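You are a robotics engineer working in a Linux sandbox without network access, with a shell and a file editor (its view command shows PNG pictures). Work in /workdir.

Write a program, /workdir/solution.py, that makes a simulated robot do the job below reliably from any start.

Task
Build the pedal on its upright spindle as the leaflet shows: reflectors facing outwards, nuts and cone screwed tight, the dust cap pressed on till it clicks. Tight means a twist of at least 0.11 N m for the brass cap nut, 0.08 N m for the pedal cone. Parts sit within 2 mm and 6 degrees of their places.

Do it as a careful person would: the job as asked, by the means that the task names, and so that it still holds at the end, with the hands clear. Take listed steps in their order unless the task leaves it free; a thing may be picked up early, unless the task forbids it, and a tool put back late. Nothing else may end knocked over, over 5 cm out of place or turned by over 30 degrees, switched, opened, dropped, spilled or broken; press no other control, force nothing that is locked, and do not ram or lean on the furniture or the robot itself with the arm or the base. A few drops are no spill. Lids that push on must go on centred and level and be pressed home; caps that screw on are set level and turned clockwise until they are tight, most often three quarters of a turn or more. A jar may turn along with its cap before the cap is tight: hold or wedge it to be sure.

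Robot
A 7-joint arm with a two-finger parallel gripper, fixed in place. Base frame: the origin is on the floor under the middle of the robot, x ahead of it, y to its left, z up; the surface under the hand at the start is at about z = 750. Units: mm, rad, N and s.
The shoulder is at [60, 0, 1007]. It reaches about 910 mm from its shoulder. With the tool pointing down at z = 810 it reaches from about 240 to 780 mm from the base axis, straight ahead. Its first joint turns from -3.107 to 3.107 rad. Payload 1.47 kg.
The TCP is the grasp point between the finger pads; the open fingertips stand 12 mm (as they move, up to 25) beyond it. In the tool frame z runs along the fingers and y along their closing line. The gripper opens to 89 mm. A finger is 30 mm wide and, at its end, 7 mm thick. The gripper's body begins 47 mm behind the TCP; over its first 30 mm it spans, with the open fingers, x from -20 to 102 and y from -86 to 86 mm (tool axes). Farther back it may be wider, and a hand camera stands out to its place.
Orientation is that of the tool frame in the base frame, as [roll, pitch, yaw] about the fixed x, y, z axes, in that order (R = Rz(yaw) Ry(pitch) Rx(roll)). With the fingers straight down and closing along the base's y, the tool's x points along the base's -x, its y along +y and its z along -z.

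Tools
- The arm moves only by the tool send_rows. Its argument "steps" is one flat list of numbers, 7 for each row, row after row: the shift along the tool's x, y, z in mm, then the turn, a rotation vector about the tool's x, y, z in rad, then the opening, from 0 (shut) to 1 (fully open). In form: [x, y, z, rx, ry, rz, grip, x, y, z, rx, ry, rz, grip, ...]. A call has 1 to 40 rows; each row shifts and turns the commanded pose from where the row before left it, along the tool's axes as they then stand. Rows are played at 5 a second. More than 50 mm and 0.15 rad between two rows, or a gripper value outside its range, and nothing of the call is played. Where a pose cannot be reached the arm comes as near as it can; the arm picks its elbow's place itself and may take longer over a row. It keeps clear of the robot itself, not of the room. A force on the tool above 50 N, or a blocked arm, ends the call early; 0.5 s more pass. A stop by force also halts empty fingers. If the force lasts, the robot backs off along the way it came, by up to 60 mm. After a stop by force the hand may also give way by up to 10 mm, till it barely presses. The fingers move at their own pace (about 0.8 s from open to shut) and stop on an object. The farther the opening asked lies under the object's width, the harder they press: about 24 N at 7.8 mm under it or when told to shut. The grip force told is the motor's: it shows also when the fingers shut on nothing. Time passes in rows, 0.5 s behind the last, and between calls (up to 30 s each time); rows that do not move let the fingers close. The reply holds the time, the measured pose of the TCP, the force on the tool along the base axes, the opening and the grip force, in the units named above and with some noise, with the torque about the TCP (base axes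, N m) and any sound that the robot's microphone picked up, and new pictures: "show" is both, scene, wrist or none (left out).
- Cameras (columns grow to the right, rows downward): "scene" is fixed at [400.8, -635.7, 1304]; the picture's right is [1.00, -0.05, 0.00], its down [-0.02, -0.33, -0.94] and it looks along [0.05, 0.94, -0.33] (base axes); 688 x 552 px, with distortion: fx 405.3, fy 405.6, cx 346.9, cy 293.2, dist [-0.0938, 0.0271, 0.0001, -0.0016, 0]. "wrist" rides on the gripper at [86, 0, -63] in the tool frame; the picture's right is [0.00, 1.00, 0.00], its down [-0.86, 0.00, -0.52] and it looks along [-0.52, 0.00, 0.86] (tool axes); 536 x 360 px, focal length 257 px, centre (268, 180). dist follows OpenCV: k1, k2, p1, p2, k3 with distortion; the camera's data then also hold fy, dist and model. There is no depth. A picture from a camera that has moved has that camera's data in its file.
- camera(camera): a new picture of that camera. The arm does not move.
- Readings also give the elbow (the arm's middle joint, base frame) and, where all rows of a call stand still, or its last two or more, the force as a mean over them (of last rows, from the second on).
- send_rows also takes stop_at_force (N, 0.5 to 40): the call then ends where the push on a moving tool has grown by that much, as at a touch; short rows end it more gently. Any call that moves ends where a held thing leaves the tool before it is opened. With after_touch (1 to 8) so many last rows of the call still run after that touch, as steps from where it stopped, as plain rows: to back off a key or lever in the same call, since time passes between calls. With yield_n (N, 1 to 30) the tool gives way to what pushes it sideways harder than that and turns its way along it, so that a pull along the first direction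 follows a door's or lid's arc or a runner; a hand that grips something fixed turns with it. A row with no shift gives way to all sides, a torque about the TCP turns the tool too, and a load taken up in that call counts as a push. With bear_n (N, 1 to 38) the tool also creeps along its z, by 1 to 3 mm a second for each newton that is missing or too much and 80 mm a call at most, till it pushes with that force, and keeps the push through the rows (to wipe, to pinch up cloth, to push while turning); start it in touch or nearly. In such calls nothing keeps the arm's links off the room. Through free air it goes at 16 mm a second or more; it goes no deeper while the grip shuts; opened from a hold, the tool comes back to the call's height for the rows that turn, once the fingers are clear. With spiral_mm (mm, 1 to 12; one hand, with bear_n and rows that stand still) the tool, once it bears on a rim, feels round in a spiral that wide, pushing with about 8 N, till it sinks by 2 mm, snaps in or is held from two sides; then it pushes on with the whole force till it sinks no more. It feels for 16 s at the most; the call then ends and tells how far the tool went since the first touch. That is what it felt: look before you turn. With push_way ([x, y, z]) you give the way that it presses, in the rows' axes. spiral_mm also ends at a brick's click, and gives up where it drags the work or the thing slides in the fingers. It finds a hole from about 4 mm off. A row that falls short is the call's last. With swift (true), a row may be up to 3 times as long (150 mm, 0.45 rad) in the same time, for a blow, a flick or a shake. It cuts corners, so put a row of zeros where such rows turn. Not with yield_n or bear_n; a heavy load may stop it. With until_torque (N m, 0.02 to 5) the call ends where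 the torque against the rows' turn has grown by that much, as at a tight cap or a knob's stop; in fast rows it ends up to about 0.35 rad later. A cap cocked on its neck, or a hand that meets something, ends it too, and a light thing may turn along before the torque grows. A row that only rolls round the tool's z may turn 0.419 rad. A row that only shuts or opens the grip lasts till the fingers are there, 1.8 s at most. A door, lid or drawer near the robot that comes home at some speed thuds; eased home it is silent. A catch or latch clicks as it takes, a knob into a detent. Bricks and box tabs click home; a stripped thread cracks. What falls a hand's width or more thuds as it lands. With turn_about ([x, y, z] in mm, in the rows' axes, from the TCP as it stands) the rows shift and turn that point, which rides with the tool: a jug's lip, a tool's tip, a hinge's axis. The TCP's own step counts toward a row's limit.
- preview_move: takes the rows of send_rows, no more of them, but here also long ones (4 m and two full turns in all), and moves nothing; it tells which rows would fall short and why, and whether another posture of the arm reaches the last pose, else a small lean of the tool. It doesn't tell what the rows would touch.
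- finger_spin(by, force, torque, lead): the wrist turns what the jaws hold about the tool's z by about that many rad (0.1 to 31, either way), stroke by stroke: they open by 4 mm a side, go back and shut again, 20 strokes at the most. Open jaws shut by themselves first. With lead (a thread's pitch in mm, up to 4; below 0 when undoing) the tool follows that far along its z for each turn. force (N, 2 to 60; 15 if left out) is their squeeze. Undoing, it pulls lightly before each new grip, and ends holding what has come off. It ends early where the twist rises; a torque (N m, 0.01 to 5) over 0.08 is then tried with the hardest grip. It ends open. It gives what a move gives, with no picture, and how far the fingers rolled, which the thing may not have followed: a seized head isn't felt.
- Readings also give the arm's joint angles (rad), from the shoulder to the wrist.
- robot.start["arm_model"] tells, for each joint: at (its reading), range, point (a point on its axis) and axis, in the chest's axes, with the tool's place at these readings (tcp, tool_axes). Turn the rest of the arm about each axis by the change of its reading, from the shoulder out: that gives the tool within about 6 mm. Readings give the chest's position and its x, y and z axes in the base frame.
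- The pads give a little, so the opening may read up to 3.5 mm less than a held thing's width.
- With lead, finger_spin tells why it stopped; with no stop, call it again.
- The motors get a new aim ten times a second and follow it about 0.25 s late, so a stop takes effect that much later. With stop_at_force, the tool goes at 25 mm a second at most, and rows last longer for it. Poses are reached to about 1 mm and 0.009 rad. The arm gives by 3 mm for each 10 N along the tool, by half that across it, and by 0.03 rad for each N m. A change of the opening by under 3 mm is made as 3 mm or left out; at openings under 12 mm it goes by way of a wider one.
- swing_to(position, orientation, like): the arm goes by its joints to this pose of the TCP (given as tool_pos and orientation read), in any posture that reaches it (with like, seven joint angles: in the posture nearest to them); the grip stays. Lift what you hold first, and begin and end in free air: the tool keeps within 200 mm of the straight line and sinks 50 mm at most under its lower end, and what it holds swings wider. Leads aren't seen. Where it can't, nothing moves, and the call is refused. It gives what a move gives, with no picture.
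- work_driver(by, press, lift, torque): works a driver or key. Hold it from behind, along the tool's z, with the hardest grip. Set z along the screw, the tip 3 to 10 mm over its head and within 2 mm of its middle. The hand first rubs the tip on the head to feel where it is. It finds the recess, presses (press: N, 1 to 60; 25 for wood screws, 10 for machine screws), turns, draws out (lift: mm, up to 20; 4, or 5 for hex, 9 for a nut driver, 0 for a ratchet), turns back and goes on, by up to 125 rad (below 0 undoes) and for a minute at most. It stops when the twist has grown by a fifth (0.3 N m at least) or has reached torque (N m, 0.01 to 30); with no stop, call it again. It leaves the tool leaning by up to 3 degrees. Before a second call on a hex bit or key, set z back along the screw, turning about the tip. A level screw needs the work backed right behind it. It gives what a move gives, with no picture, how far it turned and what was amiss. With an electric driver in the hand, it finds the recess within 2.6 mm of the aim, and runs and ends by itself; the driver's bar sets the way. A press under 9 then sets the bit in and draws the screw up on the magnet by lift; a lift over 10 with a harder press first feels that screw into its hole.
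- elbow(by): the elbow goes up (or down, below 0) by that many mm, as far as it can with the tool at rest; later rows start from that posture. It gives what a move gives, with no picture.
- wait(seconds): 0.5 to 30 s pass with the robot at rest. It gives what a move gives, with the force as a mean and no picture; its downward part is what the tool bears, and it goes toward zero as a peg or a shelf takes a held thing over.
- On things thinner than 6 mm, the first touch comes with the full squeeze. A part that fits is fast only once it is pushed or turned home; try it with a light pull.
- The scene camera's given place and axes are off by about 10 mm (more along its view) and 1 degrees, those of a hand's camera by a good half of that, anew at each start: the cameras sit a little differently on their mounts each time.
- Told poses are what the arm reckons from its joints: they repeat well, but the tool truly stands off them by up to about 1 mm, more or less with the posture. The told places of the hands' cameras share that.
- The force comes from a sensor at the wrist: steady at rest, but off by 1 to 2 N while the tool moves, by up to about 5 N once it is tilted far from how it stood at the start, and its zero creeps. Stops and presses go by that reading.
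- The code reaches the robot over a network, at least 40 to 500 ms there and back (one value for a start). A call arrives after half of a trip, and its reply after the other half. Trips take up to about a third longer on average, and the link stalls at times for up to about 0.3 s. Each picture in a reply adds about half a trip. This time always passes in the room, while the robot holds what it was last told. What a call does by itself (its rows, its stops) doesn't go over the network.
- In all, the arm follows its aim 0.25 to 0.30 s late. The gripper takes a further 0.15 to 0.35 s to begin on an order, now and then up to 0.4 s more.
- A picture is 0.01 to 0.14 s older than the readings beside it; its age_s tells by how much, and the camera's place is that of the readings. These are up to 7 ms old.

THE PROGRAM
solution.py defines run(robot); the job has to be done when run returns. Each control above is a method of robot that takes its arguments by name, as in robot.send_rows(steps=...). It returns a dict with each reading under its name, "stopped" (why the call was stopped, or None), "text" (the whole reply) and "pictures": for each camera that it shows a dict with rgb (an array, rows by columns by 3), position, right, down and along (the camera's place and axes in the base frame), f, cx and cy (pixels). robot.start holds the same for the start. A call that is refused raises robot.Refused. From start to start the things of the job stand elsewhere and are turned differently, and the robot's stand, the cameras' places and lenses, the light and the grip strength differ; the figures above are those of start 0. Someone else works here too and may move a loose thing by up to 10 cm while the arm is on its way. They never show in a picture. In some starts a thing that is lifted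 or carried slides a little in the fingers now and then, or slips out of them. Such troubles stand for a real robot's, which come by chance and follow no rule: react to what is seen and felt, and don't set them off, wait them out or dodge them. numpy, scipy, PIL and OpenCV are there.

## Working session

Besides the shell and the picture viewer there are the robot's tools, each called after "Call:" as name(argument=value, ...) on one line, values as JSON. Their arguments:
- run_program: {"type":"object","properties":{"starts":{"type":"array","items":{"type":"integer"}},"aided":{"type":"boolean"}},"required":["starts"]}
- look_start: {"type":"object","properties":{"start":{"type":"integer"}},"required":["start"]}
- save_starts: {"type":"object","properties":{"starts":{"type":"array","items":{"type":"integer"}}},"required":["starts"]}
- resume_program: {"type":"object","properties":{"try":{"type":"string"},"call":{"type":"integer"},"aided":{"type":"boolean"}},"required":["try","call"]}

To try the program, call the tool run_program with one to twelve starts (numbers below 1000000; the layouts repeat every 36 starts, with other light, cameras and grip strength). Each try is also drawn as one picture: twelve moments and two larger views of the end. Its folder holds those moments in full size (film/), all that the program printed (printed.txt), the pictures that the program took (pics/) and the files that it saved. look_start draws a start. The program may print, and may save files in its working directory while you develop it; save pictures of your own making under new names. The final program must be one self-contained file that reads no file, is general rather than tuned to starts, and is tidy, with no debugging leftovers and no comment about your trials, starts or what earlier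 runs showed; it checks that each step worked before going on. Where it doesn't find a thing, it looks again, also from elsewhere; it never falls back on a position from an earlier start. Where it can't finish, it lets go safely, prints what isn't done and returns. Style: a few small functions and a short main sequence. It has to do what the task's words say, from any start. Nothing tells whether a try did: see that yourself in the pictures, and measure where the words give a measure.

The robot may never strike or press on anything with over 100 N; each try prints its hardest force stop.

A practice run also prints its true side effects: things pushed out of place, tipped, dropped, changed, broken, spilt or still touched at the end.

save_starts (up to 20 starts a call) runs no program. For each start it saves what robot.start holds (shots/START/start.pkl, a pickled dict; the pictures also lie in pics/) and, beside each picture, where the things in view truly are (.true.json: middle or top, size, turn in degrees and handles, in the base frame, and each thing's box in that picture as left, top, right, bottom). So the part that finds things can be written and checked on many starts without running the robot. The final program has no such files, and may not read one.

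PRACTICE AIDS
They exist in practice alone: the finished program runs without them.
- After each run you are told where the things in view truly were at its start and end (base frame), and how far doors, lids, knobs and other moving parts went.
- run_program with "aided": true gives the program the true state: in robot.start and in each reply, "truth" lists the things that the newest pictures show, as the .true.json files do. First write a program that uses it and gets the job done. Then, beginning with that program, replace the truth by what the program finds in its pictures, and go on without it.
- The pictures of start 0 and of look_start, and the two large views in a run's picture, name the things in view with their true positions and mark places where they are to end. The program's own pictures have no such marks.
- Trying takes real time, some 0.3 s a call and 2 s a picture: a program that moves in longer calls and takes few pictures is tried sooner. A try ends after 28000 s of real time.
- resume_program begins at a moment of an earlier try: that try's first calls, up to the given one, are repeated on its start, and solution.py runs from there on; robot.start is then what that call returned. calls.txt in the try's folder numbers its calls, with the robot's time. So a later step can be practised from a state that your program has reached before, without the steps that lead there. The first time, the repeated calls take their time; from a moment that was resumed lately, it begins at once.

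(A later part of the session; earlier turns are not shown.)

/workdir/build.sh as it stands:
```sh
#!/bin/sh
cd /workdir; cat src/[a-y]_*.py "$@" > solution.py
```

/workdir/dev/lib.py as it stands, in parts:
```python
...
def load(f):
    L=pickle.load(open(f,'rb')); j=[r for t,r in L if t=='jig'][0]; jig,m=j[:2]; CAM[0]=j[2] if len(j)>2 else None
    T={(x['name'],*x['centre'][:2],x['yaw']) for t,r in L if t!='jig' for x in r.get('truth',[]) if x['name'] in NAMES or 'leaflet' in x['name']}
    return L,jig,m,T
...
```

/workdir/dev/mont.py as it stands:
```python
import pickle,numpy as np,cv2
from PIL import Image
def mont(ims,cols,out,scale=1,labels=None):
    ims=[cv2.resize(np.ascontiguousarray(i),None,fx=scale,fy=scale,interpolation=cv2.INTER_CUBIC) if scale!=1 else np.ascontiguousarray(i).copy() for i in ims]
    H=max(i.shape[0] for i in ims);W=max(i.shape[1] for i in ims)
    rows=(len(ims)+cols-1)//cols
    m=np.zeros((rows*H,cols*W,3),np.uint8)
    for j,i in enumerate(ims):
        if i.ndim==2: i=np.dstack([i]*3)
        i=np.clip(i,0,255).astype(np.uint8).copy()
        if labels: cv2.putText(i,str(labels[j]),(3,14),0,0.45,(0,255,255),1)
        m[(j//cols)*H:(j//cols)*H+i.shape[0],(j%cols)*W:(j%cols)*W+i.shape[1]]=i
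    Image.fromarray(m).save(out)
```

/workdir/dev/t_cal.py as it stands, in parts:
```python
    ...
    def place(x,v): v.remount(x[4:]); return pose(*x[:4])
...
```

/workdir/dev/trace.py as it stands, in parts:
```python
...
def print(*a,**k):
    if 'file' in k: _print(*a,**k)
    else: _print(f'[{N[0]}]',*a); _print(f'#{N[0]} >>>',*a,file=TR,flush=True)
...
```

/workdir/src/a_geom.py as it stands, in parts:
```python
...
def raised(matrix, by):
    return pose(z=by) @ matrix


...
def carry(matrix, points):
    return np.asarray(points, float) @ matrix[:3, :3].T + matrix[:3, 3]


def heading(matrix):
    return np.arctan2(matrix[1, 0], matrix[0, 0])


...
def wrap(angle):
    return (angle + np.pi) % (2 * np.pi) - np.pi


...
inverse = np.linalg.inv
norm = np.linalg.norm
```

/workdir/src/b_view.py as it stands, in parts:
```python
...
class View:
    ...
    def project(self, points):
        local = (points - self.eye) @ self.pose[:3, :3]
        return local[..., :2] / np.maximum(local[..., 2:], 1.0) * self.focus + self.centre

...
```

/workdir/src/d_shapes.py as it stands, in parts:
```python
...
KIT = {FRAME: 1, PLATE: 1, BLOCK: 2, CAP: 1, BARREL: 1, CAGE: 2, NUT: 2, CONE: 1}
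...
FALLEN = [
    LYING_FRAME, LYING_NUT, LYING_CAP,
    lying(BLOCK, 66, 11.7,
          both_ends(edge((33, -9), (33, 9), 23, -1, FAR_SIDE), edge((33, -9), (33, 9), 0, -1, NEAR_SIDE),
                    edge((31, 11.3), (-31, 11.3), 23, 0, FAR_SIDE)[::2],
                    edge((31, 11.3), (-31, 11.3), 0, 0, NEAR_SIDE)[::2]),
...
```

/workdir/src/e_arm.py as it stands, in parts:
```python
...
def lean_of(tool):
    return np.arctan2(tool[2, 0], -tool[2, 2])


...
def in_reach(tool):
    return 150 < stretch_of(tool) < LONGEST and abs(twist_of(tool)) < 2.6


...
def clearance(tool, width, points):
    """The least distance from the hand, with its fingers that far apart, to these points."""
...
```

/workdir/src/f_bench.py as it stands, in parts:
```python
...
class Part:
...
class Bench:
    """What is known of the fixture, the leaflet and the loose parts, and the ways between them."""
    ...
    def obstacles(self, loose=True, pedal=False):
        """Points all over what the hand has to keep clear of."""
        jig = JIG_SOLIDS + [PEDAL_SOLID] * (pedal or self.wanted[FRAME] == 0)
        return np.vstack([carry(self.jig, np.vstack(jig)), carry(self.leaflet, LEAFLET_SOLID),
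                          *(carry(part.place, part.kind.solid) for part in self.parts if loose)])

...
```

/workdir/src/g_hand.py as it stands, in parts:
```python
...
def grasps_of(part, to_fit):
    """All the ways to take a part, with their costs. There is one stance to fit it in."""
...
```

Call:
resume_program(try="038_start18", call=243)

```text
start 18: the program ran to its end; ended at 1172 s after 226 calls; force stops 0; side effects: none; picture: runs/039_start18/film.png
truly, at the start (base frame, mm): pedal ball cage middle [465.0, 160.0, 753.0], turned -149.0 degrees; pedal frame middle [359.0, 455.0, 791.0], turned 84.0 degrees; pedal barrel middle [540.0, 442.0, 778.0], turned 4.0 degrees; rubber pedal block middle [434.0, 533.0, 783.0], turned -45.0 degrees; rubber pedal block middle [410.0, 307.0, 783.0], turned 153.0 degrees; pedal end plate middle [716.0, 239.0, 756.0], turned -2.0 degrees; pedal ball cage middle [567.0, 346.0, 753.0], turned 37.0 degrees; brass cap nut middle [463.0, 234.0, 756.0], turned 104.0 degrees; brass cap nut middle [631.0, 161.0, 756.0], turned -78.0 degrees; pedal cone middle [523.0, 158.0, 755.0], turned -4.0 degrees; pedal dust cap middle [718.0, 129.0, 766.0], turned -14.0 degrees
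truly, at the end (base frame, mm): 
[339] [('cap nut', [-29.0, -153.0]), ('cap nut', [-98.0, 20.0]), ('end plate', [-5.0, -235.0]), ('ball cage', [-120.0, -22.0]), ('frame', [-28.0, 231.0]), ('lying dust cap', [-123.0, -225.0]), ('lying barrel', [85.0, 137.0]), ('lying rubber block', [137.0, 278.0]), ('lying cone', [-66.0, -118.0]), ('lying rubber block', [-18.0, 139.0]), ('ball cage', [40.0, 17.0])]
[339] lying dust cap tip -0.60
[363]    -> dust cap
[363] lying barrel tip 0.95
[386]    -> barrel
[386] lying rubber block shift
[409]    -> lying rubber block
[409] lying cone tip -0.60
[435]    -> cone
[435] lying rubber block tip -0.60
[459]    -> rubber block
[459] lying rubber block tip -0.60
[467] trouble the part slipped out of the fingers
```

```bash
cd /workdir && grep -n "inspect" runs/039_start18/trace.txt | cut -c1-150; sed -n '/^340 /,/^364 /p' runs/039_start18/trace.txt | cut -c1-220; tail -n 14 runs/039_start18/trace.txt | cut -c1-260
```

```text
25:#267 inspect [ -29. -153.    0.] ('cap nut', array([ -28.78, -152.71,    0.  ]), np.float64(0.0))
32:#273 inspect [-99.  19.   0.] ('cap nut', array([-97.84,  19.8 ,   0.  ]), np.float64(0.0))
40:#280 inspect [  -6. -236.    0.] ('end plate', array([  -5.11, -234.99,    0.  ]), np.float64(0.22603148874149287))
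47:#286 inspect [-119.  -23.    0.] ('ball cage', array([-119.81,  -22.44,    0.  ]), np.float64(0.0))
56:#294 inspect [-28. 232.   0.] ('frame', array([-28.42, 231.36,   0.  ]), np.float64(1.7285711852844639))
65:#302 inspect [-121. -227.    0.] ('lying dust cap', array([-122.98, -225.01,    0.  ]), np.float64(1.199769489217367))
74:#310 inspect [ 84.37 136.37   0.  ] ('lying barrel', array([ 85.41, 136.84,   0.  ]), np.float64(0.7878775464377371))
82:#317 inspect [136.76 278.76   0.  ] ('lying rubber block', array([137.07, 277.79,   0.  ]), np.float64(1.6374600625932498))
90:#324 inspect [ -65.85 -119.85    0.  ] ('lying cone', array([ -65.93, -118.37,    0.  ]), np.float64(1.3987678513960775))
99:#332 inspect [-17.24 140.76   0.  ] ('lying rubber block', array([-17.97, 139.27,   0.  ]), np.float64(1.2163948234087123))
107:#339 inspect [41. 17.  0.] ('ball cage', array([39.57, 16.63,  0.  ]), np.float64(0.0))
138:#363 inspect [ -80. -330.    0.] ('dust cap', array([ -79.63, -329.82,    0.  ]), np.float64(0.0))
167:#386 inspect [-80. 370.   0.] ('barrel', array([-79.51, 370.02,   0.  ]), np.float64(0.0))
196:#409 inspect [ 40. 370.   0.] ('lying rubber block', array([ 40.25, 373.39,   0.  ]), np.float64(0.5347247393130588))
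228:#435 inspect [ -80. -130.    0.] ('cone', array([ -80.14, -133.31,    0.  ]), np.float64(0.0))
258:#459 inspect [-80. 130.   0.] ('rubber block', array([-80.53, 130.73,   0.  ]), np.float64(0.5280565580880412))
340 travel<take<exp 37  t817.5 r540 [-135.5 -230.5  182.5] y-2.73 F [-0.1  0.1  0. ] Tz 0.01 w 45.3 0.1 lean -0.60 [ 0.46  0.29 -0.66  1.94  0.91  1.06  1.27] 
341 straighten<travel<take 0  t819.7 r541 [-135.5 -230.6  182.9] y-2.73 F [-0.4  0.  -0.1] Tz 0.0 w 45.3 0.0 lean -0.60 [-0.35  0.23  0.23  1.96  0.69  0.92  1.4 ] 
342 take<exp<run 2  t821.0 r542 [-135.7 -230.2  122.1] y-2.73 F [-0.5  0.4 -0.1] Tz -0.02 w 45.3 0.0 lean -0.60 [-0.34  0.33  0.24  2.02  0.74  0.79  1.29] 
#342 take lying dust cap [-122.98 -225.01    0.  ] lean -0.6 14.0 False
343 take<exp<run 3 {'stop_at_force': 5} t825.4 r544 [-136.1 -230.8   35.4] y-2.73 F [-0.4  0.4  0.3] Tz -0.02 w 45.3 0.1 lean -0.60 [-0.34  0.51  0.26  2.02  0.83  0.63  1.14] 
344 look<take<exp 2 {'show': 'wrist'} t826.7 r545 [-136.  -230.9   31.9] y-2.73 F [-0.1  0.1  0.1] Tz 0.0 w 45.3 0.0 lean -0.60 [-0.34  0.52  0.26  2.02  0.83  0.62  1.13] 
345 grip<take<exp 3  t828.9 r546 [-136.  -230.9   31.9] y-2.73 F [-0.3  0.1  0.2] Tz 0.0 w 30.3 24.1 lean -0.60 [-0.34  0.52  0.26  2.02  0.83  0.62  1.13] 
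346 take<exp<run 3  t830.4 r547 [-135.9 -230.3  122.1] y-2.73 F [-0.4  0.1  0. ] Tz 0.0 w 30.3 24.3 lean -0.60 [-0.32  0.33  0.22  2.02  0.75  0.79  1.29] 
347 take<exp<run 2  t831.9 r549 [-136.7 -230.7  182.5] y-2.73 F [-0.5  0.2 -0.2] Tz -0.01 w 30.3 24.5 lean -0.60 [-0.32  0.23  0.2   1.97  0.69  0.92  1.39] 
348 travel<set_down<tip_over 25  t838.1 r556 [ -91.9 -318.4  280.4] y-0.79 F [-0.8 -0.1 -0.3] Tz 0.05 w 30.3 23.9 lean 0.98 [-0.14  0.18 -0.    2.08 -0.95 -0.15  0.86] 
349 travel<set_down<tip_over 3  t839.8 r557 [ -91.9 -318.6  180.1] y-0.79 F [-0.6  0.4 -0.3] Tz 0.01 w 30.3 23.4 lean 0.98 [ 0.58  0.51 -0.8   2.15 -0.69 -0.53  0.84] 
350 set_down<tip_over<exp 2  t841.1 r559 [ -92.  -318.3  120.1] y-0.79 F [-0.6 -0.1 -0.5] Tz 0.04 w 30.3 24.0 lean 0.98 [ 0.59  0.71 -0.82  2.15 -0.56 -0.68  0.84] 
351 lower<set_down<tip_over 19 {'stop_at_force': 4} t847.6 r565 [ -91.6 -318.    30.3] y-0.79 F [-0.4  0.3  0.2] Tz 0.02 w 30.3 23.5 lean 0.97 [ 0.55  0.98 -0.73  2.08 -0.36 -0.83  0.79] stopped in row 19: the force on t
#351 set down [-0.11  0.41  0.24]
352 grip<let_go<set_down 3  t849.5 r567 [ -91.7 -318.2   30.3] y-0.79 F [-0.6  0.1 -0.1] Tz 0.03 w 44.7 0.2 lean 0.97 [ 0.55  0.98 -0.73  2.08 -0.36 -0.83  0.79] 
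353 let_go<set_down<tip_over 3  t851.2 r568 [ -92.1 -318.1  120.2] y-0.79 F [-0.6  0.1 -0.1] Tz 0.03 w 44.7 0.1 lean 0.97 [ 0.56  0.69 -0.77  2.15 -0.53 -0.67  0.78] 
354 let_go<set_down<tip_over 2  t852.6 r568 [ -92.2 -317.2  178. ] y-0.79 F [-0.8  0.1 -0.2] Tz 0.04 w 44.7 0.0 lean 0.97 [ 0.58  0.51 -0.8   2.16 -0.68 -0.53  0.84] 
355 travel<look<close_views 3  t854.6 r569 [ -92.2 -316.9  279.3] y-0.79 F [-0.4  0.1 -0.4] Tz 0.02 w 44.7 0.0 lean 0.98 [-0.13  0.18 -0.02  2.06 -1.09 -0.15  1.  ] 
356 travel<look<close_views 22  t860.1 r572 [ -80.6 -330.   175.3] y1.31 F [-0.1 -0.1  0. ] Tz 0.02 w 44.7 0.0 
357 straighten<travel<look 0  t862.3 r573 [ -80.4 -329.5  175.1] y1.32 F [-0.4  0.   0. ] Tz 0.01 w 44.7 0.0 
358 look<look<close_views 2 {'show': 'wrist'} t863.6 r575 [ -80.8 -330.3  175.2] y1.31 F [-0.2  0.2  0. ] Tz 0.02 w 44.7 0.0 
359 travel<look<close_views 15  t867.9 r577 [ -79.9 -330.3  174.7] y-0.79 F [-0.1  0.1 -0.1] Tz 0.01 w 44.7 0.1 
360 look<look<close_views 2 {'show': 'wrist'} t869.2 r578 [ -80.1 -330.3  175.1] y-0.79 F [ 0.   0.1 -0.1] Tz 0.01 w 44.7 0.1 
361 travel<look<close_views 15  t874.1 r580 [ -80.3 -330.3  176.4] y-2.89 F [-0.3  0.1 -0.1] Tz 0.01 w 44.7 0.1 
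362 straighten<travel<look 0  t876.5 r581 [ -80.4 -329.8  176.5] y-2.89 F [-0.1  0.3 -0.1] Tz 0.02 w 44.7 0.0 
363 look<look<close_views 2 {'show': 'wrist'} t877.9 r582 [ -79.6 -330.   174.2] y-2.89 F [-0.3  0.1  0. ] Tz 0.01 w 44.7 0.1 
#363 inspect [ -80. -330.    0.] ('dust cap', array([ -79.63, -329.82,    0.  ]), np.float64(0.0))
#363 >>>    -> dust cap
#363 state saved
#363 >>> lying barrel tip 0.95
364 travel<take<exp 27  t887.4 r589 [ 69.2 137.  281.1] y0.00 F [-0.1  0.1 -0.1] Tz -0.01 w 32.7 0.1 lean 0.96 [ 0.39  0.09  0.24  2.17 -1.02 -0.13  0.91] 
#459 state saved
#459 >>> lying rubber block tip -0.60
460 travel<take<exp 10  t1147.9 r768 [ 28.7 377.1 179.7] y2.88 F [-0.4  0.  -0.1] Tz 0.02 w 37.2 0.0 lean -0.60 [ 1.03  0.32  0.25  1.92 -0.86  0.62 -1.77] 
461 take<exp<run 2  t1149.2 r769 [ 28.4 375.7 120.9] y2.88 F [-0.4  0.1  0.1] Tz 0.01 w 37.2 0.1 lean -0.60 [ 1.06  0.41  0.2   1.94 -1.01  0.54 -1.61] 
#461 take lying rubber block [ 40.25 373.39   0.  ] lean -0.6 14.0 False
462 take<exp<run 3 {'stop_at_force': 5} t1153.6 r771 [ 27.5 376.7  32.4] y2.88 F [-0.6  0.  -0.2] Tz 0.02 w 37.2 0.0 lean -0.60 [ 1.13  0.59  0.11  1.9  -1.25  0.44 -1.36] 
463 look<take<exp 2 {'show': 'wrist'} t1154.9 r772 [ 27.6 376.7  29.7] y2.88 F [-0.6  0.  -0.2] Tz 0.02 w 37.2 0.1 lean -0.60 [ 1.13  0.6   0.1   1.9  -1.25  0.44 -1.36] 
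464 grip<take<exp 3  t1157.2 r774 [ 27.5 376.7  29.6] y2.88 F [-0.5  0.1 -0.2] Tz 0.02 w 22.5 23.6 lean -0.60 [ 1.13  0.6   0.1   1.9  -1.25  0.44 -1.36] 
465 take<exp<run 3  t1158.7 r775 [ 26.9 375.9 118.7] y2.88 F [-0.5 -0.2 -0.6] Tz 0.04 w 22.5 23.3 lean -0.60 [ 1.05  0.41  0.22  1.94 -1.02  0.54 -1.61] 
466 take<exp<run 2  t1160.1 r777 [ 27.2 376.3 179.6] y2.88 F [-0.6 -0.1 -0.5] Tz 0.03 w 22.5 23.5 lean -0.60 [ 1.    0.31  0.28  1.92 -0.87  0.63 -1.77] 
467 travel<set_down<tip_over 37  t1168.8 r789 [ 27.6 383.3 280.5] y-0.80 F [-0.8 -0.1 -0.2] Tz 0.05 w 13.2 0.1 lean 0.97 [ 1.61  0.41 -0.15  1.59 -0.98  1.24  1.87] heard: thud | stopped in row 37: the held thing left the tool; the commanded pose is
#467 >>> trouble the part slipped out of the fingers
468 grip<let_go<exp 3  t1170.3 r790 [ 27.6 383.3 280.6] y-0.80 F [-0.8 -0.1 -0.2] Tz 0.07 w 13.2 0.1 lean 0.97 [ 1.61  0.41 -0.15  1.59 -0.98  1.24  1.86] 
469 let_go<exp<run 1  t1171.4 r790 [ 27.6 383.3 280.6] y-0.80 F [-0.8 -0.1 -0.3] Tz 0.07 w 13.2 0.1 lean 0.97 [ 1.61  0.41 -0.15  1.59 -0.98  1.24  1.86] 
```

View /workdir/runs/039_start18/film.png

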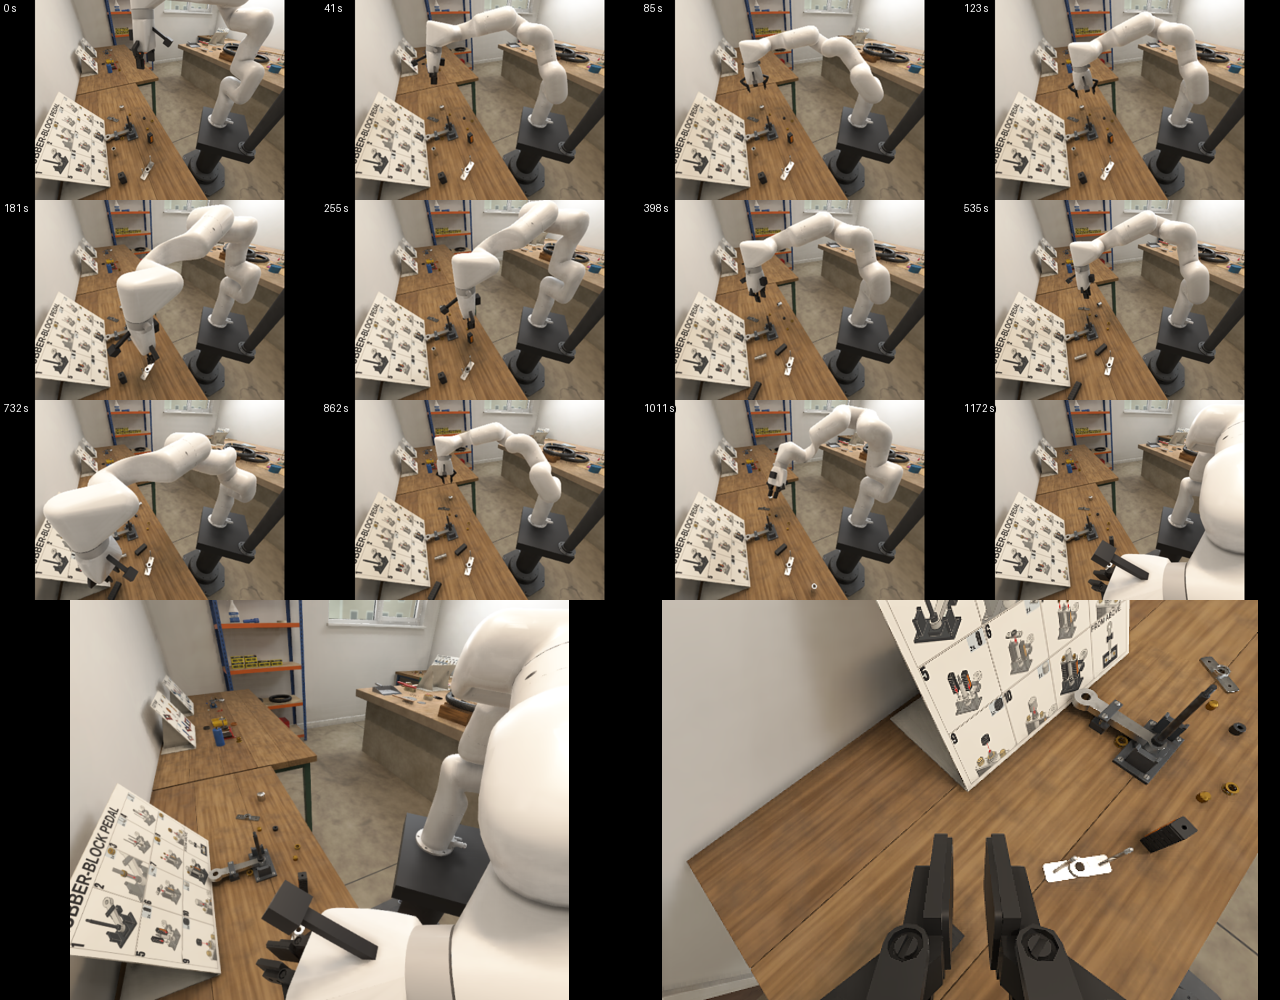

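```bash
cd /workdir && ./build.sh dev/trace.py && python3 -c "import ast;ast.parse(open('solution.py').read())"
```

```text
(no output)
```

Call:
run_program(starts=[50,51,52,53,54,55,56,57,58,59,60,61], aided=true)

```text
start 50: the program ran to its end; ended at 1262 s after 514 calls; force stops 0; side effects: none; picture: runs/040_start50/film.png
truly, at the start (base frame, mm): pedal ball cage middle [107.0, 437.0, 753.0], turned -145.0 degrees; pedal frame middle [354.0, 378.0, 791.0], turned -157.0 degrees; pedal barrel middle [225.0, 367.0, 778.0], turned -49.0 degrees; rubber pedal block middle [176.0, 477.0, 783.0], turned -120.0 degrees; rubber pedal block middle [214.0, 422.0, 783.0], turned -175.0 degrees; pedal end plate middle [341.0, 189.0, 756.0], turned -151.0 degrees; pedal ball cage middle [529.0, 235.0, 753.0], turned 78.0 degrees; brass cap nut middle [215.0, 327.0, 756.0], turned -74.0 degrees; brass cap nut middle [670.0, 82.0, 756.0], turned -177.0 degrees; pedal cone middle [757.0, 137.0, 755.0], turned -124.0 degrees; pedal dust cap middle [685.0, 143.0, 766.0], turned -107.0 degrees
truly, at the end (base frame, mm): pedal frame middle [403.0, 290.0, 827.0], turned 134.0 degrees; pedal barrel middle [403.0, 290.0, 827.0], turned -154.0 degrees; rubber pedal block middle [426.0, 268.0, 823.0], turned -46.0 degrees; rubber pedal block middle [382.0, 312.0, 823.0], turned 134.0 degrees; pedal end plate middle [403.0, 290.0, 862.0], turned 134.0 degrees; brass cap nut middle [382.0, 312.0, 866.0], turned 172.0 degrees; brass cap nut middle [425.0, 268.0, 866.0], turned -75.0 degrees; pedal dust cap middle [403.0, 290.0, 876.0], turned -167.0 degrees; pedal leaflet middle [570.0, 471.0, 883.0], turned -48.0 degrees
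[511] The pedal is built.

start 51: the program ran to its end; ended at 1815 s after 713 calls; force stops 0; side effects: none; picture: runs/040_start51/film.png
truly, at the start (base frame, mm): pedal ball cage middle [165.0, 572.0, 753.0], turned 170.0 degrees; pedal frame middle [544.0, 390.0, 791.0], turned -150.0 degrees; pedal barrel middle [359.0, 627.0, 778.0], turned 153.0 degrees; rubber pedal block middle [361.0, 498.0, 783.0], turned -5.0 degrees; rubber pedal block middle [291.0, 472.0, 783.0], turned 89.0 degrees; pedal end plate middle [449.0, 259.0, 756.0], turned 131.0 degrees; pedal ball cage middle [482.0, 339.0, 753.0], turned -9.0 degrees; brass cap nut middle [713.0, 455.0, 756.0], turned -38.0 degrees; brass cap nut middle [468.0, 508.0, 756.0], turned 165.0 degrees; pedal cone middle [578.0, 351.0, 755.0], turned -62.0 degrees; pedal dust cap middle [586.0, 237.0, 766.0], turned -105.0 degrees
truly, at the end (base frame, mm): pedal frame middle [474.0, 432.0, 827.0], turned 135.0 degrees; rubber pedal block middle [452.0, 454.0, 823.0], turned 134.0 degrees; rubber pedal block middle [496.0, 409.0, 823.0], turned -46.0 degrees; pedal end plate middle [474.0, 432.0, 862.0], turned -46.0 degrees; brass cap nut middle [496.0, 409.0, 866.0], turned 7.0 degrees; brass cap nut middle [452.0, 454.0, 866.0], turned -6.0 degrees; pedal dust cap middle [474.0, 432.0, 876.0], turned 1.0 degrees; pedal leaflet middle [574.0, 666.0, 883.0], turned -40.0 degrees
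[223] Looking again: the part slipped out of the fingers.
[308] Looking again: the part slipped out of the fingers.
[710] The pedal is built.

start 52: the program ran to its end; ended at 826 s after 321 calls; force stops 0; side effects: none; picture: runs/040_start52/film.png
truly, at the start (base frame, mm): pedal ball cage middle [128.0, -329.0, 753.0], turned 157.0 degrees; pedal frame middle [418.0, -26.0, 791.0], turned 78.0 degrees; pedal barrel middle [375.0, -257.0, 778.0], turned 88.0 degrees; rubber pedal block middle [322.0, -196.0, 783.0], turned 178.0 degrees; rubber pedal block middle [441.0, -261.0, 783.0], turned 154.0 degrees; pedal end plate middle [292.0, -286.0, 756.0], turned -160.0 degrees; pedal ball cage middle [302.0, -480.0, 753.0], turned 70.0 degrees; brass cap nut middle [311.0, -388.0, 756.0], turned 76.0 degrees; brass cap nut middle [362.0, -424.0, 756.0], turned -100.0 degrees; pedal cone middle [225.0, -478.0, 755.0], turned -57.0 degrees; pedal dust cap middle [19.0, -580.0, 766.0], turned -58.0 degrees; pedal leaflet middle [433.0, -537.0, 883.0], turned -135.0 degrees
truly, at the end (base frame, mm): pedal ball cage middle [128.0, -329.0, 753.0], turned 157.0 degrees; pedal frame middle [255.0, -368.0, 827.0], turned 44.0 degrees; pedal barrel middle [255.0, -368.0, 827.0], turned -18.0 degrees; rubber pedal block middle [277.0, -346.0, 823.0], turned 44.0 degrees; rubber pedal block middle [232.0, -389.0, 823.0], turned -136.0 degrees; pedal end plate middle [255.0, -367.0, 862.0], turned 44.0 degrees; brass cap nut middle [311.0, -388.0, 756.0], turned 76.0 degrees; brass cap nut middle [277.0, -346.0, 866.0], turned -119.0 degrees; pedal cone middle [225.0, -478.0, 755.0], turned -57.0 degrees; pedal dust cap middle [19.0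, -580.0, 766.0], turned -58.0 degrees; pedal leaflet middle [433.0, -537.0, 883.0], turned -135.0 degrees
[318] Stopped: there is no room for the fingers at the cap nut. Not done: second cap nut, upper ball cage, cone, dust cap.

start 53: the program ran to its end; ended at 849 s after 377 calls; force stops 0; side effects: none; picture: runs/040_start53/film.png
truly, at the start (base frame, mm): pedal ball cage middle [489.0, 150.0, 753.0], turned -13.0 degrees; pedal frame middle [468.0, -90.0, 791.0], turned -94.0 degrees; pedal barrel middle [622.0, -90.0, 778.0], turned 135.0 degrees; rubber pedal block middle [525.0, 6.0, 783.0], turned -144.0 degrees; rubber pedal block middle [548.0, -50.0, 783.0], turned 161.0 degrees; pedal end plate middle [767.0, -430.0, 756.0], turned 118.0 degrees; pedal ball cage middle [452.0, -273.0, 753.0], turned -84.0 degrees; brass cap nut middle [475.0, -2.0, 756.0], turned -14.0 degrees; brass cap nut middle [613.0, -168.0, 756.0], turned 138.0 degrees; pedal cone middle [495.0, -381.0, 755.0], turned -80.0 degrees; pedal dust cap middle [517.0, -226.0, 766.0], turned -28.0 degrees
truly, at the end (base frame, mm): pedal ball cage middle [489.0, 150.0, 753.0], turned -13.0 degrees; pedal frame middle [540.0, -129.0, 827.0], turned -90.0 degrees; pedal barrel middle [540.0, -129.0, 827.0], turned 135.0 degrees; rubber pedal block middle [540.0, -98.0, 823.0], turned 89.0 degrees; rubber pedal block middle [540.0, -161.0, 823.0], turned -90.0 degrees; pedal end plate middle [767.0, -430.0, 756.0], turned 118.0 degrees; brass cap nut middle [475.0, -2.0, 756.0], turned -14.0 degrees; brass cap nut middle [613.0, -168.0, 756.0], turned 138.0 degrees; pedal cone middle [495.0, -381.0, 755.0], turned -80.0 degrees; pedal dust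 cap middle [460.0, -281.0, 766.0], turned -29.0 degrees
truly, parts that move: light switch rocker turns from -7 (shut) to 7 (open) degrees: 7 at the start, 7 to 7 on the way, 7 at the end
[97] Looking again: the part is no longer where it stood.
[172] Looking again: the part slipped out of the fingers.
[270] Looking again: the end plate was not found.
[287] Looking again: the end plate was not found.
[305] Looking again: the end plate was not found.
[322] Looking again: the end plate was not found.
[339] Looking again: the end plate was not found.
[357] Looking again: the end plate was not found.
[374] Stopped: too many attempts failed. Not done: end plate, first cap nut, second cap nut, upper ball cage, cone, dust cap.

start 54: the program ran to its end; ended at 910 s after 402 calls; force stops 0; side effects: none; picture: runs/040_start54/film.png
truly, at the start (base frame, mm): pedal ball cage middle [465.0, 160.0, 753.0], turned -149.0 degrees; pedal frame middle [359.0, 455.0, 791.0], turned 84.0 degrees; pedal barrel middle [540.0, 442.0, 778.0], turned 4.0 degrees; rubber pedal block middle [434.0, 533.0, 783.0], turned -45.0 degrees; rubber pedal block middle [410.0, 307.0, 783.0], turned 153.0 degrees; pedal end plate middle [716.0, 239.0, 756.0], turned -2.0 degrees; pedal ball cage middle [567.0, 346.0, 753.0], turned 37.0 degrees; brass cap nut middle [463.0, 234.0, 756.0], turned 104.0 degrees; brass cap nut middle [631.0, 161.0, 756.0], turned -78.0 degrees; pedal cone middle [523.0, 158.0, 755.0], turned -4.0 degrees; pedal dust cap middle [718.0, 129.0, 766.0], turned -14.0 degrees
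truly, at the end (base frame, mm): pedal frame middle [545.0, 290.0, 827.0], turned 134.0 degrees; pedal barrel middle [545.0, 290.0, 827.0], turned -26.0 degrees; rubber pedal block middle [567.0, 268.0, 823.0], turned -46.0 degrees; rubber pedal block middle [523.0, 312.0, 823.0], turned 136.0 degrees; pedal end plate middle [544.0, 290.0, 862.0], turned -46.0 degrees; pedal ball cage middle [567.0, 346.0, 753.0], turned 37.0 degrees; brass cap nut middle [523.0, 312.0, 866.0], turned 27.0 degrees; brass cap nut middle [566.0, 268.0, 866.0], turned 34.0 degrees; pedal cone middle [523.0, 158.0, 755.0], turned -4.0 degrees; pedal dust cap middle [718.0, 129.0, 766.0], turned -14.0 degrees; pedal leaflet middle [687.0, 489.0, 883.0], turned -47.0 degrees
[221] Looking again: the part is no longer where it stood.
[399] Stopped: there is no room for the fingers at the ball cage. Not done: upper ball cage, cone, dust cap.

start 55: the program ran to its end; ended at 801 s after 317 calls; force stops 0; side effects: none; picture: runs/040_start55/film.png
truly, at the start (base frame, mm): pedal ball cage middle [78.0, 517.0, 753.0], turned 175.0 degrees; pedal frame middle [308.0, 379.0, 791.0], turned 110.0 degrees; pedal barrel middle [140.0, 549.0, 778.0], turned 24.0 degrees; rubber pedal block middle [188.0, 423.0, 783.0], turned 124.0 degrees; rubber pedal block middle [176.0, 629.0, 783.0], turned 77.0 degrees; pedal end plate middle [444.0, 244.0, 756.0], turned -142.0 degrees; pedal ball cage middle [254.0, 316.0, 753.0], turned 62.0 degrees; brass cap nut middle [359.0, 329.0, 756.0], turned 24.0 degrees; brass cap nut middle [560.0, 110.0, 756.0], turned -30.0 degrees; pedal cone middle [593.0, 184.0, 755.0], turned 164.0 degrees; pedal dust cap middle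 [524.0, 281.0, 766.0], turned -146.0 degrees
truly, at the end (base frame, mm): pedal ball cage middle [78.0, 517.0, 753.0], turned 175.0 degrees; pedal frame middle [403.0, 361.0, 827.0], turned 136.0 degrees; pedal barrel middle [403.0, 361.0, 827.0], turned 86.0 degrees; rubber pedal block middle [381.0, 383.0, 823.0], turned 136.0 degrees; rubber pedal block middle [426.0, 339.0, 823.0], turned -44.0 degrees; pedal end plate middle [403.0, 361.0, 862.0], turned -44.0 degrees; brass cap nut middle [381.0, 382.0, 866.0], turned 74.0 degrees; brass cap nut middle [560.0, 110.0, 756.0], turned -30.0 degrees; pedal cone middle [593.0, 184.0, 755.0], turned 164.0 degrees; pedal dust cap middle [524.0, 281.0, 766.0], turned -146.0 degrees; pedal leaflet middle [599.0, 510.0, 883.0], turned -49.0 degrees
[312] Looking again: the part slipped out of the fingers.
[314] Stopped: the arm was stopped: stopped in row 1: the held thing left the tool; the commanded pose is now the measured one. Not done: first cap nut, second cap nut, upper ball cage, cone, dust cap.

start 56: the program ran to its end; ended at 1322 s after 613 calls; force stops 0; side effects: none; picture: runs/040_start56/film.png
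truly, at the start (base frame, mm): pedal ball cage middle [497.0, 645.0, 753.0], turned 68.0 degrees; pedal frame middle [389.0, 331.0, 791.0], turned -123.0 degrees; pedal barrel middle [363.0, 568.0, 778.0], turned -130.0 degrees; rubber pedal block middle [554.0, 330.0, 783.0], turned 68.0 degrees; rubber pedal block middle [544.0, 484.0, 783.0], turned 56.0 degrees; pedal end plate middle [548.0, 16.0, 756.0], turned 62.0 degrees; pedal ball cage middle [556.0, 176.0, 753.0], turned -78.0 degrees; brass cap nut middle [362.0, -69.0, 756.0], turned 49.0 degrees; brass cap nut middle [413.0, 143.0, 756.0], turned 66.0 degrees; pedal cone middle [497.0, 154.0, 755.0], turned 77.0 degrees; pedal dust cap middle [361.0, 23.0, 766.0], turned 63.0 degrees
truly, at the end (base frame, mm): pedal frame middle [490.0, 220.0, 827.0], turned -91.0 degrees; pedal barrel middle [490.0, 220.0, 827.0], turned 130.0 degrees; rubber pedal block middle [490.0, 251.0, 823.0], turned 91.0 degrees; rubber pedal block middle [490.0, 188.0, 823.0], turned -91.0 degrees; pedal end plate middle [490.0, 220.0, 862.0], turned 89.0 degrees; brass cap nut middle [490.0, 189.0, 866.0], turned 121.0 degrees; brass cap nut middle [491.0, 251.0, 866.0], turned -66.0 degrees; pedal dust cap middle [490.0, 220.0, 876.0], turned 152.0 degrees; pedal leaflet middle [748.0, 258.0, 883.0], turned -90.0 degrees
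truly, parts that move: light switch rocker turns from -7 (shut) to 7 (open) degrees: 7 at the start, 7 to 7 on the way, 7 at the end
[173] Looking again: the part slipped out of the fingers.
[610] The pedal is built.

start 57: the program ran to its end; ended at 1081 s after 507 calls; force stops 0; side effects: none; picture: runs/040_start57/film.png
truly, at the start (base frame, mm): pedal ball cage middle [321.0, 248.0, 753.0], turned -127.0 degrees; pedal frame middle [224.0, 392.0, 791.0], turned 11.0 degrees; pedal barrel middle [369.0, 274.0, 778.0], turned -110.0 degrees; rubber pedal block middle [386.0, 597.0, 783.0], turned 78.0 degrees; rubber pedal block middle [453.0, 434.0, 783.0], turned -116.0 degrees; pedal end plate middle [701.0, 169.0, 756.0], turned 30.0 degrees; pedal ball cage middle [658.0, 223.0, 753.0], turned -116.0 degrees; brass cap nut middle [556.0, 48.0, 756.0], turned 112.0 degrees; brass cap nut middle [455.0, 216.0, 756.0], turned 57.0 degrees; pedal cone middle [613.0, 171.0, 755.0], turned -103.0 degrees; pedal dust cap middle [555.0, 284.0, 766.0], turned -55.0 degrees; pedal leaflet middle [646.0, 458.0, 883.0], turned -46.0 degrees
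truly, at the end (base frame, mm): pedal frame middle [439.0, 325.0, 827.0], turned -46.0 degrees; rubber pedal block middle [461.0, 303.0, 823.0], turned -46.0 degrees; rubber pedal block middle [417.0, 348.0, 823.0], turned 135.0 degrees; pedal end plate middle [438.0, 325.0, 862.0], turned -46.0 degrees; brass cap nut middle [460.0, 303.0, 866.0], turned -136.0 degrees; brass cap nut middle [417.0, 347.0, 866.0], turned -29.0 degrees; pedal dust cap middle [438.0, 325.0, 876.0], turned -100.0 degrees; pedal leaflet middle [646.0, 458.0, 883.0], turned -46.0 degrees
[169] Looking again: the part slipped out of the fingers.
[504] The pedal is built.

start 58: the program ran to its end; ended at 1348 s after 528 calls; force stops 0; side effects: none; picture: runs/040_start58/film.png
truly, at the start (base frame, mm): pedal frame middle [355.0, 578.0, 791.0], turned 67.0 degrees; pedal barrel middle [236.0, 648.0, 778.0], turned -137.0 degrees; rubber pedal block middle [283.0, 534.0, 783.0], turned 121.0 degrees; rubber pedal block middle [440.0, 288.0, 783.0], turned 132.0 degrees; pedal end plate middle [598.0, 136.0, 756.0], turned -177.0 degrees; pedal ball cage middle [402.0, 496.0, 753.0], turned -148.0 degrees; brass cap nut middle [571.0, 319.0, 756.0], turned 93.0 degrees; brass cap nut middle [496.0, 340.0, 756.0], turned -87.0 degrees; pedal cone middle [694.0, 130.0, 755.0], turned 93.0 degrees; pedal dust cap middle [662.0, 223.0, 766.0], turned -86.0 degrees
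truly, at the end (base frame, mm): pedal frame middle [439.0, 396.0, 827.0], turned 135.0 degrees; pedal barrel middle [439.0, 396.0, 827.0], turned -77.0 degrees; rubber pedal block middle [461.0, 374.0, 823.0], turned -46.0 degrees; rubber pedal block middle [417.0, 419.0, 823.0], turned 135.0 degrees; pedal end plate middle [438.0, 396.0, 862.0], turned -46.0 degrees; brass cap nut middle [417.0, 418.0, 866.0], turned 16.0 degrees; brass cap nut middle [460.0, 374.0, 866.0], turned 59.0 degrees; pedal dust cap middle [438.0, 396.0, 876.0], turned 19.0 degrees; pedal leaflet middle [614.0, 573.0, 883.0], turned -43.0 degrees
truly, parts that move: light switch rocker turns from -7 (shut) to 7 (open) degrees: 7 at the start, 7 to 7 on the way, 7 at the end
[462] Looking again: the part is no longer where it stood.
[525] The pedal is built.

start 59: the program ran to its end; ended at 1259 s after 586 calls; force stops 0; side effects: none; picture: runs/040_start59/film.png
truly, at the start (base frame, mm): pedal ball cage middle [451.0, 252.0, 753.0], turned -139.0 degrees; pedal frame middle [642.0, 253.0, 791.0], turned 158.0 degrees; pedal barrel middle [389.0, 410.0, 778.0], turned -40.0 degrees; rubber pedal block middle [300.0, 472.0, 783.0], turned 159.0 degrees; rubber pedal block middle [306.0, 297.0, 783.0], turned -59.0 degrees; pedal end plate middle [517.0, 361.0, 756.0], turned 98.0 degrees; pedal ball cage middle [592.0, 198.0, 753.0], turned 77.0 degrees; brass cap nut middle [577.0, 24.0, 756.0], turned 68.0 degrees; pedal cone middle [474.0, 212.0, 755.0], turned -168.0 degrees; pedal dust cap middle [554.0, 152.0, 766.0], turned 78.0 degrees
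truly, at the end (base frame, mm): pedal frame middle [509.0, 255.0, 827.0], turned 135.0 degrees; pedal barrel middle [509.0, 255.0, 827.0], turned -148.0 degrees; rubber pedal block middle [531.0, 232.0, 823.0], turned -46.0 degrees; rubber pedal block middle [488.0, 277.0, 823.0], turned 134.0 degrees; pedal end plate middle [509.0, 254.0, 862.0], turned -46.0 degrees; brass cap nut middle [488.0, 277.0, 866.0], turned -42.0 degrees; brass cap nut middle [531.0, 233.0, 866.0], turned 112.0 degrees; pedal dust cap middle [509.0, 254.0, 876.0], turned -16.0 degrees; pedal leaflet middle [663.0, 440.0, 883.0], turned -47.0 degrees
[264] Looking again: the part is no longer where it stood.
[583] The pedal is built.

start 60: the program ran to its end; ended at 678 s after 328 calls; force stops 0; side effects: none; picture: runs/040_start60/film.png
truly, at the start (base frame, mm): pedal ball cage middle [583.0, 12.0, 753.0], turned -97.0 degrees; pedal frame middle [393.0, 596.0, 791.0], turned 56.0 degrees; pedal barrel middle [330.0, 311.0, 778.0], turned -136.0 degrees; rubber pedal block middle [370.0, 288.0, 783.0], turned -173.0 degrees; rubber pedal block middle [433.0, 450.0, 783.0], turned 88.0 degrees; pedal end plate middle [837.0, 132.0, 756.0], turned -152.0 degrees; pedal ball cage middle [671.0, 244.0, 753.0], turned -125.0 degrees; brass cap nut middle [475.0, 397.0, 756.0], turned 107.0 degrees; brass cap nut middle [667.0, 114.0, 756.0], turned -86.0 degrees; pedal cone middle [501.0, 97.0, 755.0], turned -125.0 degrees; pedal dust cap middle [600.0, 257.0, 766.0], turned -22.0 degrees
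truly, at the end (base frame, mm): pedal ball cage middle [583.0, 12.0, 753.0], turned -97.0 degrees; pedal frame middle [474.0, 290.0, 827.0], turned -44.0 degrees; pedal barrel middle [474.0, 290.0, 827.0], turned 165.0 degrees; rubber pedal block middle [451.0, 312.0, 823.0], turned 136.0 degrees; rubber pedal block middle [497.0, 268.0, 823.0], turned -44.0 degrees; pedal end plate middle [898.0, 132.0, 756.0], turned -152.0 degrees; brass cap nut middle [475.0, 397.0, 756.0], turned 107.0 degrees; brass cap nut middle [667.0, 114.0, 756.0], turned -86.0 degrees; pedal cone middle [501.0, 97.0, 755.0], turned -125.0 degrees; pedal dust cap middle [600.0, 257.0, 766.0], turned -22.0 degrees
[214] Looking again: the part is no longer where it stood.
[234] Looking again: the end plate was not found.
[251] Looking again: the end plate was not found.
[269] Looking again: the end plate was not found.
[287] Looking again: the end plate was not found.
[307] Looking again: the end plate was not found.
[325] Stopped: too many attempts failed. Not done: end plate, first cap nut, second cap nut, upper ball cage, cone, dust cap.

start 61: the program ran to its end; ended at 1205 s after 471 calls; force stops 0; side effects: none; picture: runs/040_start61/film.png
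truly, at the start (base frame, mm): pedal ball cage middle [452.0, 435.0, 753.0], turned 44.0 degrees; pedal frame middle [228.0, 378.0, 791.0], turned 12.0 degrees; pedal barrel middle [363.0, 509.0, 778.0], turned 65.0 degrees; rubber pedal block middle [467.0, 231.0, 783.0], turned -107.0 degrees; rubber pedal block middle [225.0, 629.0, 783.0], turned 3.0 degrees; pedal end plate middle [633.0, 252.0, 756.0], turned 115.0 degrees; pedal ball cage middle [331.0, 265.0, 753.0], turned 141.0 degrees; brass cap nut middle [468.0, 104.0, 756.0], turned 176.0 degrees; brass cap nut middle [613.0, 165.0, 756.0], turned 174.0 degrees; pedal cone middle [715.0, 48.0, 755.0], turned -46.0 degrees; pedal dust cap middle [507.0, 49.0, 766.0], turned 63.0 degrees
truly, at the end (base frame, mm): pedal frame middle [439.0, 325.0, 827.0], turned -45.0 degrees; pedal barrel middle [438.0, 325.0, 827.0], turned -68.0 degrees; rubber pedal block middle [417.0, 348.0, 823.0], turned 134.0 degrees; rubber pedal block middle [461.0, 303.0, 823.0], turned -45.0 degrees; pedal end plate middle [438.0, 325.0, 862.0], turned 134.0 degrees; brass cap nut middle [417.0, 348.0, 866.0], turned 75.0 degrees; brass cap nut middle [460.0, 303.0, 866.0], turned -74.0 degrees; pedal dust cap middle [438.0, 325.0, 876.0], turned 15.0 degrees; pedal leaflet middle [535.0, 558.0, 883.0], turned -41.0 degrees
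[468] The pedal is built.
```

```bash
cd /workdir; cat dev/t_map.py | head -20; cat > dev/st.py <<'F'
exec(open('/workdir/dev/lib.py').read())
K={k.name:k for k in [*KIT,*FALLEN]}
def states(run): return sorted(glob.glob(f'/workdir/runs/{run}/state*.pkl'),key=lambda s:int(s.split('state')[-1][:-4]))
def bench_of(f):
    s=pickle.load(open(f,'rb')); b=Bench.__new__(Bench); b.jig=s['jig']; b.leaflet=s['leaflet']; b.grasp=None
    b.parts=[Part(K[n],p) for n,p in s['parts']]; b.wanted={K[n]:c for n,c in s['wanted'].items()}; return b
def uv(b,p): return carry(inverse(b.jig),p.place[:3,3])[:2].round(1)
F
cat > dev/t_x.py <<'F'
exec(open('/workdir/dev/st.py').read())
for run in ('040_start52','040_start54'):
    b=bench_of(states(run)[1]); print([(p.kind.name,uv(b,p).tolist()) for p in b.parts])
    p=min(b.parts,key=lambda p:norm(abs(uv(b,p))-[54,25])); pts=b.obstacles(); pts=pts[norm((pts-p.place[:3,3])[:,:2],axis=1)<200]
    R=[]
    for cost,en,g in grasps_of(p,False):
        R.append((min(clearance(raised(g.tool,k),g.opening,pts) for k in (0,12,30,80)),clearance(g.tool,g.opening,pts),lean_of(g.tool),np.degrees(wrap(heading(g.tool)-heading(b.jig))),g.opening-g.handle.width,g.handle.z,in_reach(g.tool),*carry(inverse(g.tool),p.place[:3,3])[:1]))
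    R.sort(key=lambda r:-r[0]); print(np.array(R[:8]))
F
python3 dev/t_x.py
```

```text
exec(open('/workdir/dev/lib.py').read())
import sys
class FakeArm: pass
def mkbench(jig=pose(473,360,750,0.79),lu=145):
    b=Bench.__new__(Bench); b.jig=jig; b.leaflet=jig@pose(lu); b.wanted=dict(KIT); b.parts=[]; b.arm=FakeArm(); b.grasp=None; return b
if __name__=='__main__':
    K={k.name.split()[-1]:k for k in KIT}
    kind=K[sys.argv[1]]; b=mkbench(); 
    if len(sys.argv)>2: b.wanted[FRAME]=0
    pts=b.obstacles(); low=carry(inverse(b.jig),pts); low=low[low[:,2]<kind.solid[:,2].max()]
    r=kind.solid[:,1].max(); t=time.time()
    for u in range(132,-60,-8):
        row=''
        for v in range(0,100,6):
            if norm(low[:,:2]-[u,v],axis=1).min()<r+2 or (abs(u)<30 and v<56) or (0<u and v<12): row+='  #'; continue
            g=plan_grasp(b,Part(kind,b.jig@pose(u,v)),pts,False)
            row+='  X' if g is None else '%3d'%round(10*lean_of(g.tool))
        print('%4d'%u,row)
    print(time.time()-t)
[('dust cap', [-16.8, -316.6]), ('cap nut', [115.5, 35.8]), ('frame', [-126.0, 357.6]), ('ball cage', [-116.6, -61.4]), ('cap nut', [53.8, 25.3]), ('end plate', [-31.4, 84.3]), ('rubber block', [56.7, 207.6]), ('barrel', [7.6, 163.3]), ('rubber block', [-72.7, 169.4]), ('cone', [56.3, -98.8])]
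[[  1.469   1.469   0.    104.949   8.      6.7     1.    -12.   ]
 [  1.469   1.469   0.    104.949   5.      6.7     1.    -12.   ]
 [  1.469   1.469   0.    -75.051   8.      6.7     1.     12.   ]
 [  1.469   1.469   0.    -75.051   5.      6.7     1.     12.   ]
 [  0.969   0.969   0.    -75.051  14.      6.7     1.     12.   ]
 [  0.969   0.969   0.    104.949  14.      6.7     1.    -12.   ]
 [  0.636   0.636   0.12  -75.051   5.      6.7     1.     11.198]
 [  0.636   0.636  -0.12  104.949   5.      6.7     1.    -11.198]]
[('dust cap', [8.7, -236.6]), ('end plate', [85.4, -157.1]), ('barrel', [104.5, 110.0]), ('cap nut', [-30.1, -151.8]), ('cap nut', [-96.6, 18.6]), ('frame', [-14.0, 248.3]), ('rubber block', [94.3, 250.7]), ('ball cage', [55.3, 24.0]), ('cone', [-108.3, -78.7]), ('rubber block', [-83.0, 106.6])]
[[  0.      0.      0.    -44.992  14.      2.      1.      0.   ]
 [  0.      0.      0.    -44.992   8.      2.      1.      0.   ]
 [  0.      0.      0.    -44.992   5.      2.      1.      0.   ]
 [  0.      0.      0.    -29.992  14.      2.      1.      0.   ]
 [  0.      0.      0.    -29.992   8.      2.      1.      0.   ]
 [  0.      0.      0.    -29.992   5.      2.      1.      0.   ]
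 [  0.      0.      0.    -14.992  14.      2.      1.      0.   ]
 [  0.      0.      0.    -14.992   8.      2.      1.      0.   ]]
```

```bash
cd /workdir && cat > dev/t_x.py <<'F'
exec(open('/workdir/dev/st.py').read())
from PIL import Image
L,jig,m,T=load('/workdir/runs/040_start54/log.pkl'); ims=[]
R=[(t,r) for t,r in L if t!='jig' and t.startswith('find')]
at=carry(jig,[60,20,10]); C=[]
for t,r in R:
    v=mk(r,m); q=v.project(at)
    if 50<q[0]<486 and 50<q[1]<310: C.append((norm(v.eye-at),v,q,r['n']))
C.sort(key=lambda c:c[0])
for d,v,q,n in C[:8]:
    h=60; x0=int(np.clip(q[0]-h,0,536-2*h)); y0=int(np.clip(q[1]-h,0,360-2*h))
    im=np.clip(255*(v.rgb[y0:y0+2*h,x0:x0+2*h]/255)**0.6,0,255).astype(np.uint8); im=cv2.resize(im,None,fx=3,fy=3,interpolation=cv2.INTER_CUBIC)
    for p in [(u,w,z) for u in (70,96) for w in (-25,25) for z in (0,33)]:
        s=(v.project(carry(jig,p))-[x0,y0]+.5)*3; cv2.circle(im,(int(s[0]),int(s[1])),2,(255,0,0),-1)
    ims.append(im); print(n,carry(inverse(jig),v.eye).round())
Image.fromarray(np.vstack([np.hstack(ims[:4]),np.hstack(ims[4:])])).save('pics/a.png')
F
python3 dev/t_x.py
```

```text
7 [ 84. -15. 242.]
88 [139.   8. 241.]
6 [ 19.  90. 241.]
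91 [ -3. -40. 241.]
85 [ 26. 107. 242.]
4 [ 54.  38. 274.]
9 [-24. -78. 241.]
46 [189. 105. 241.]
```

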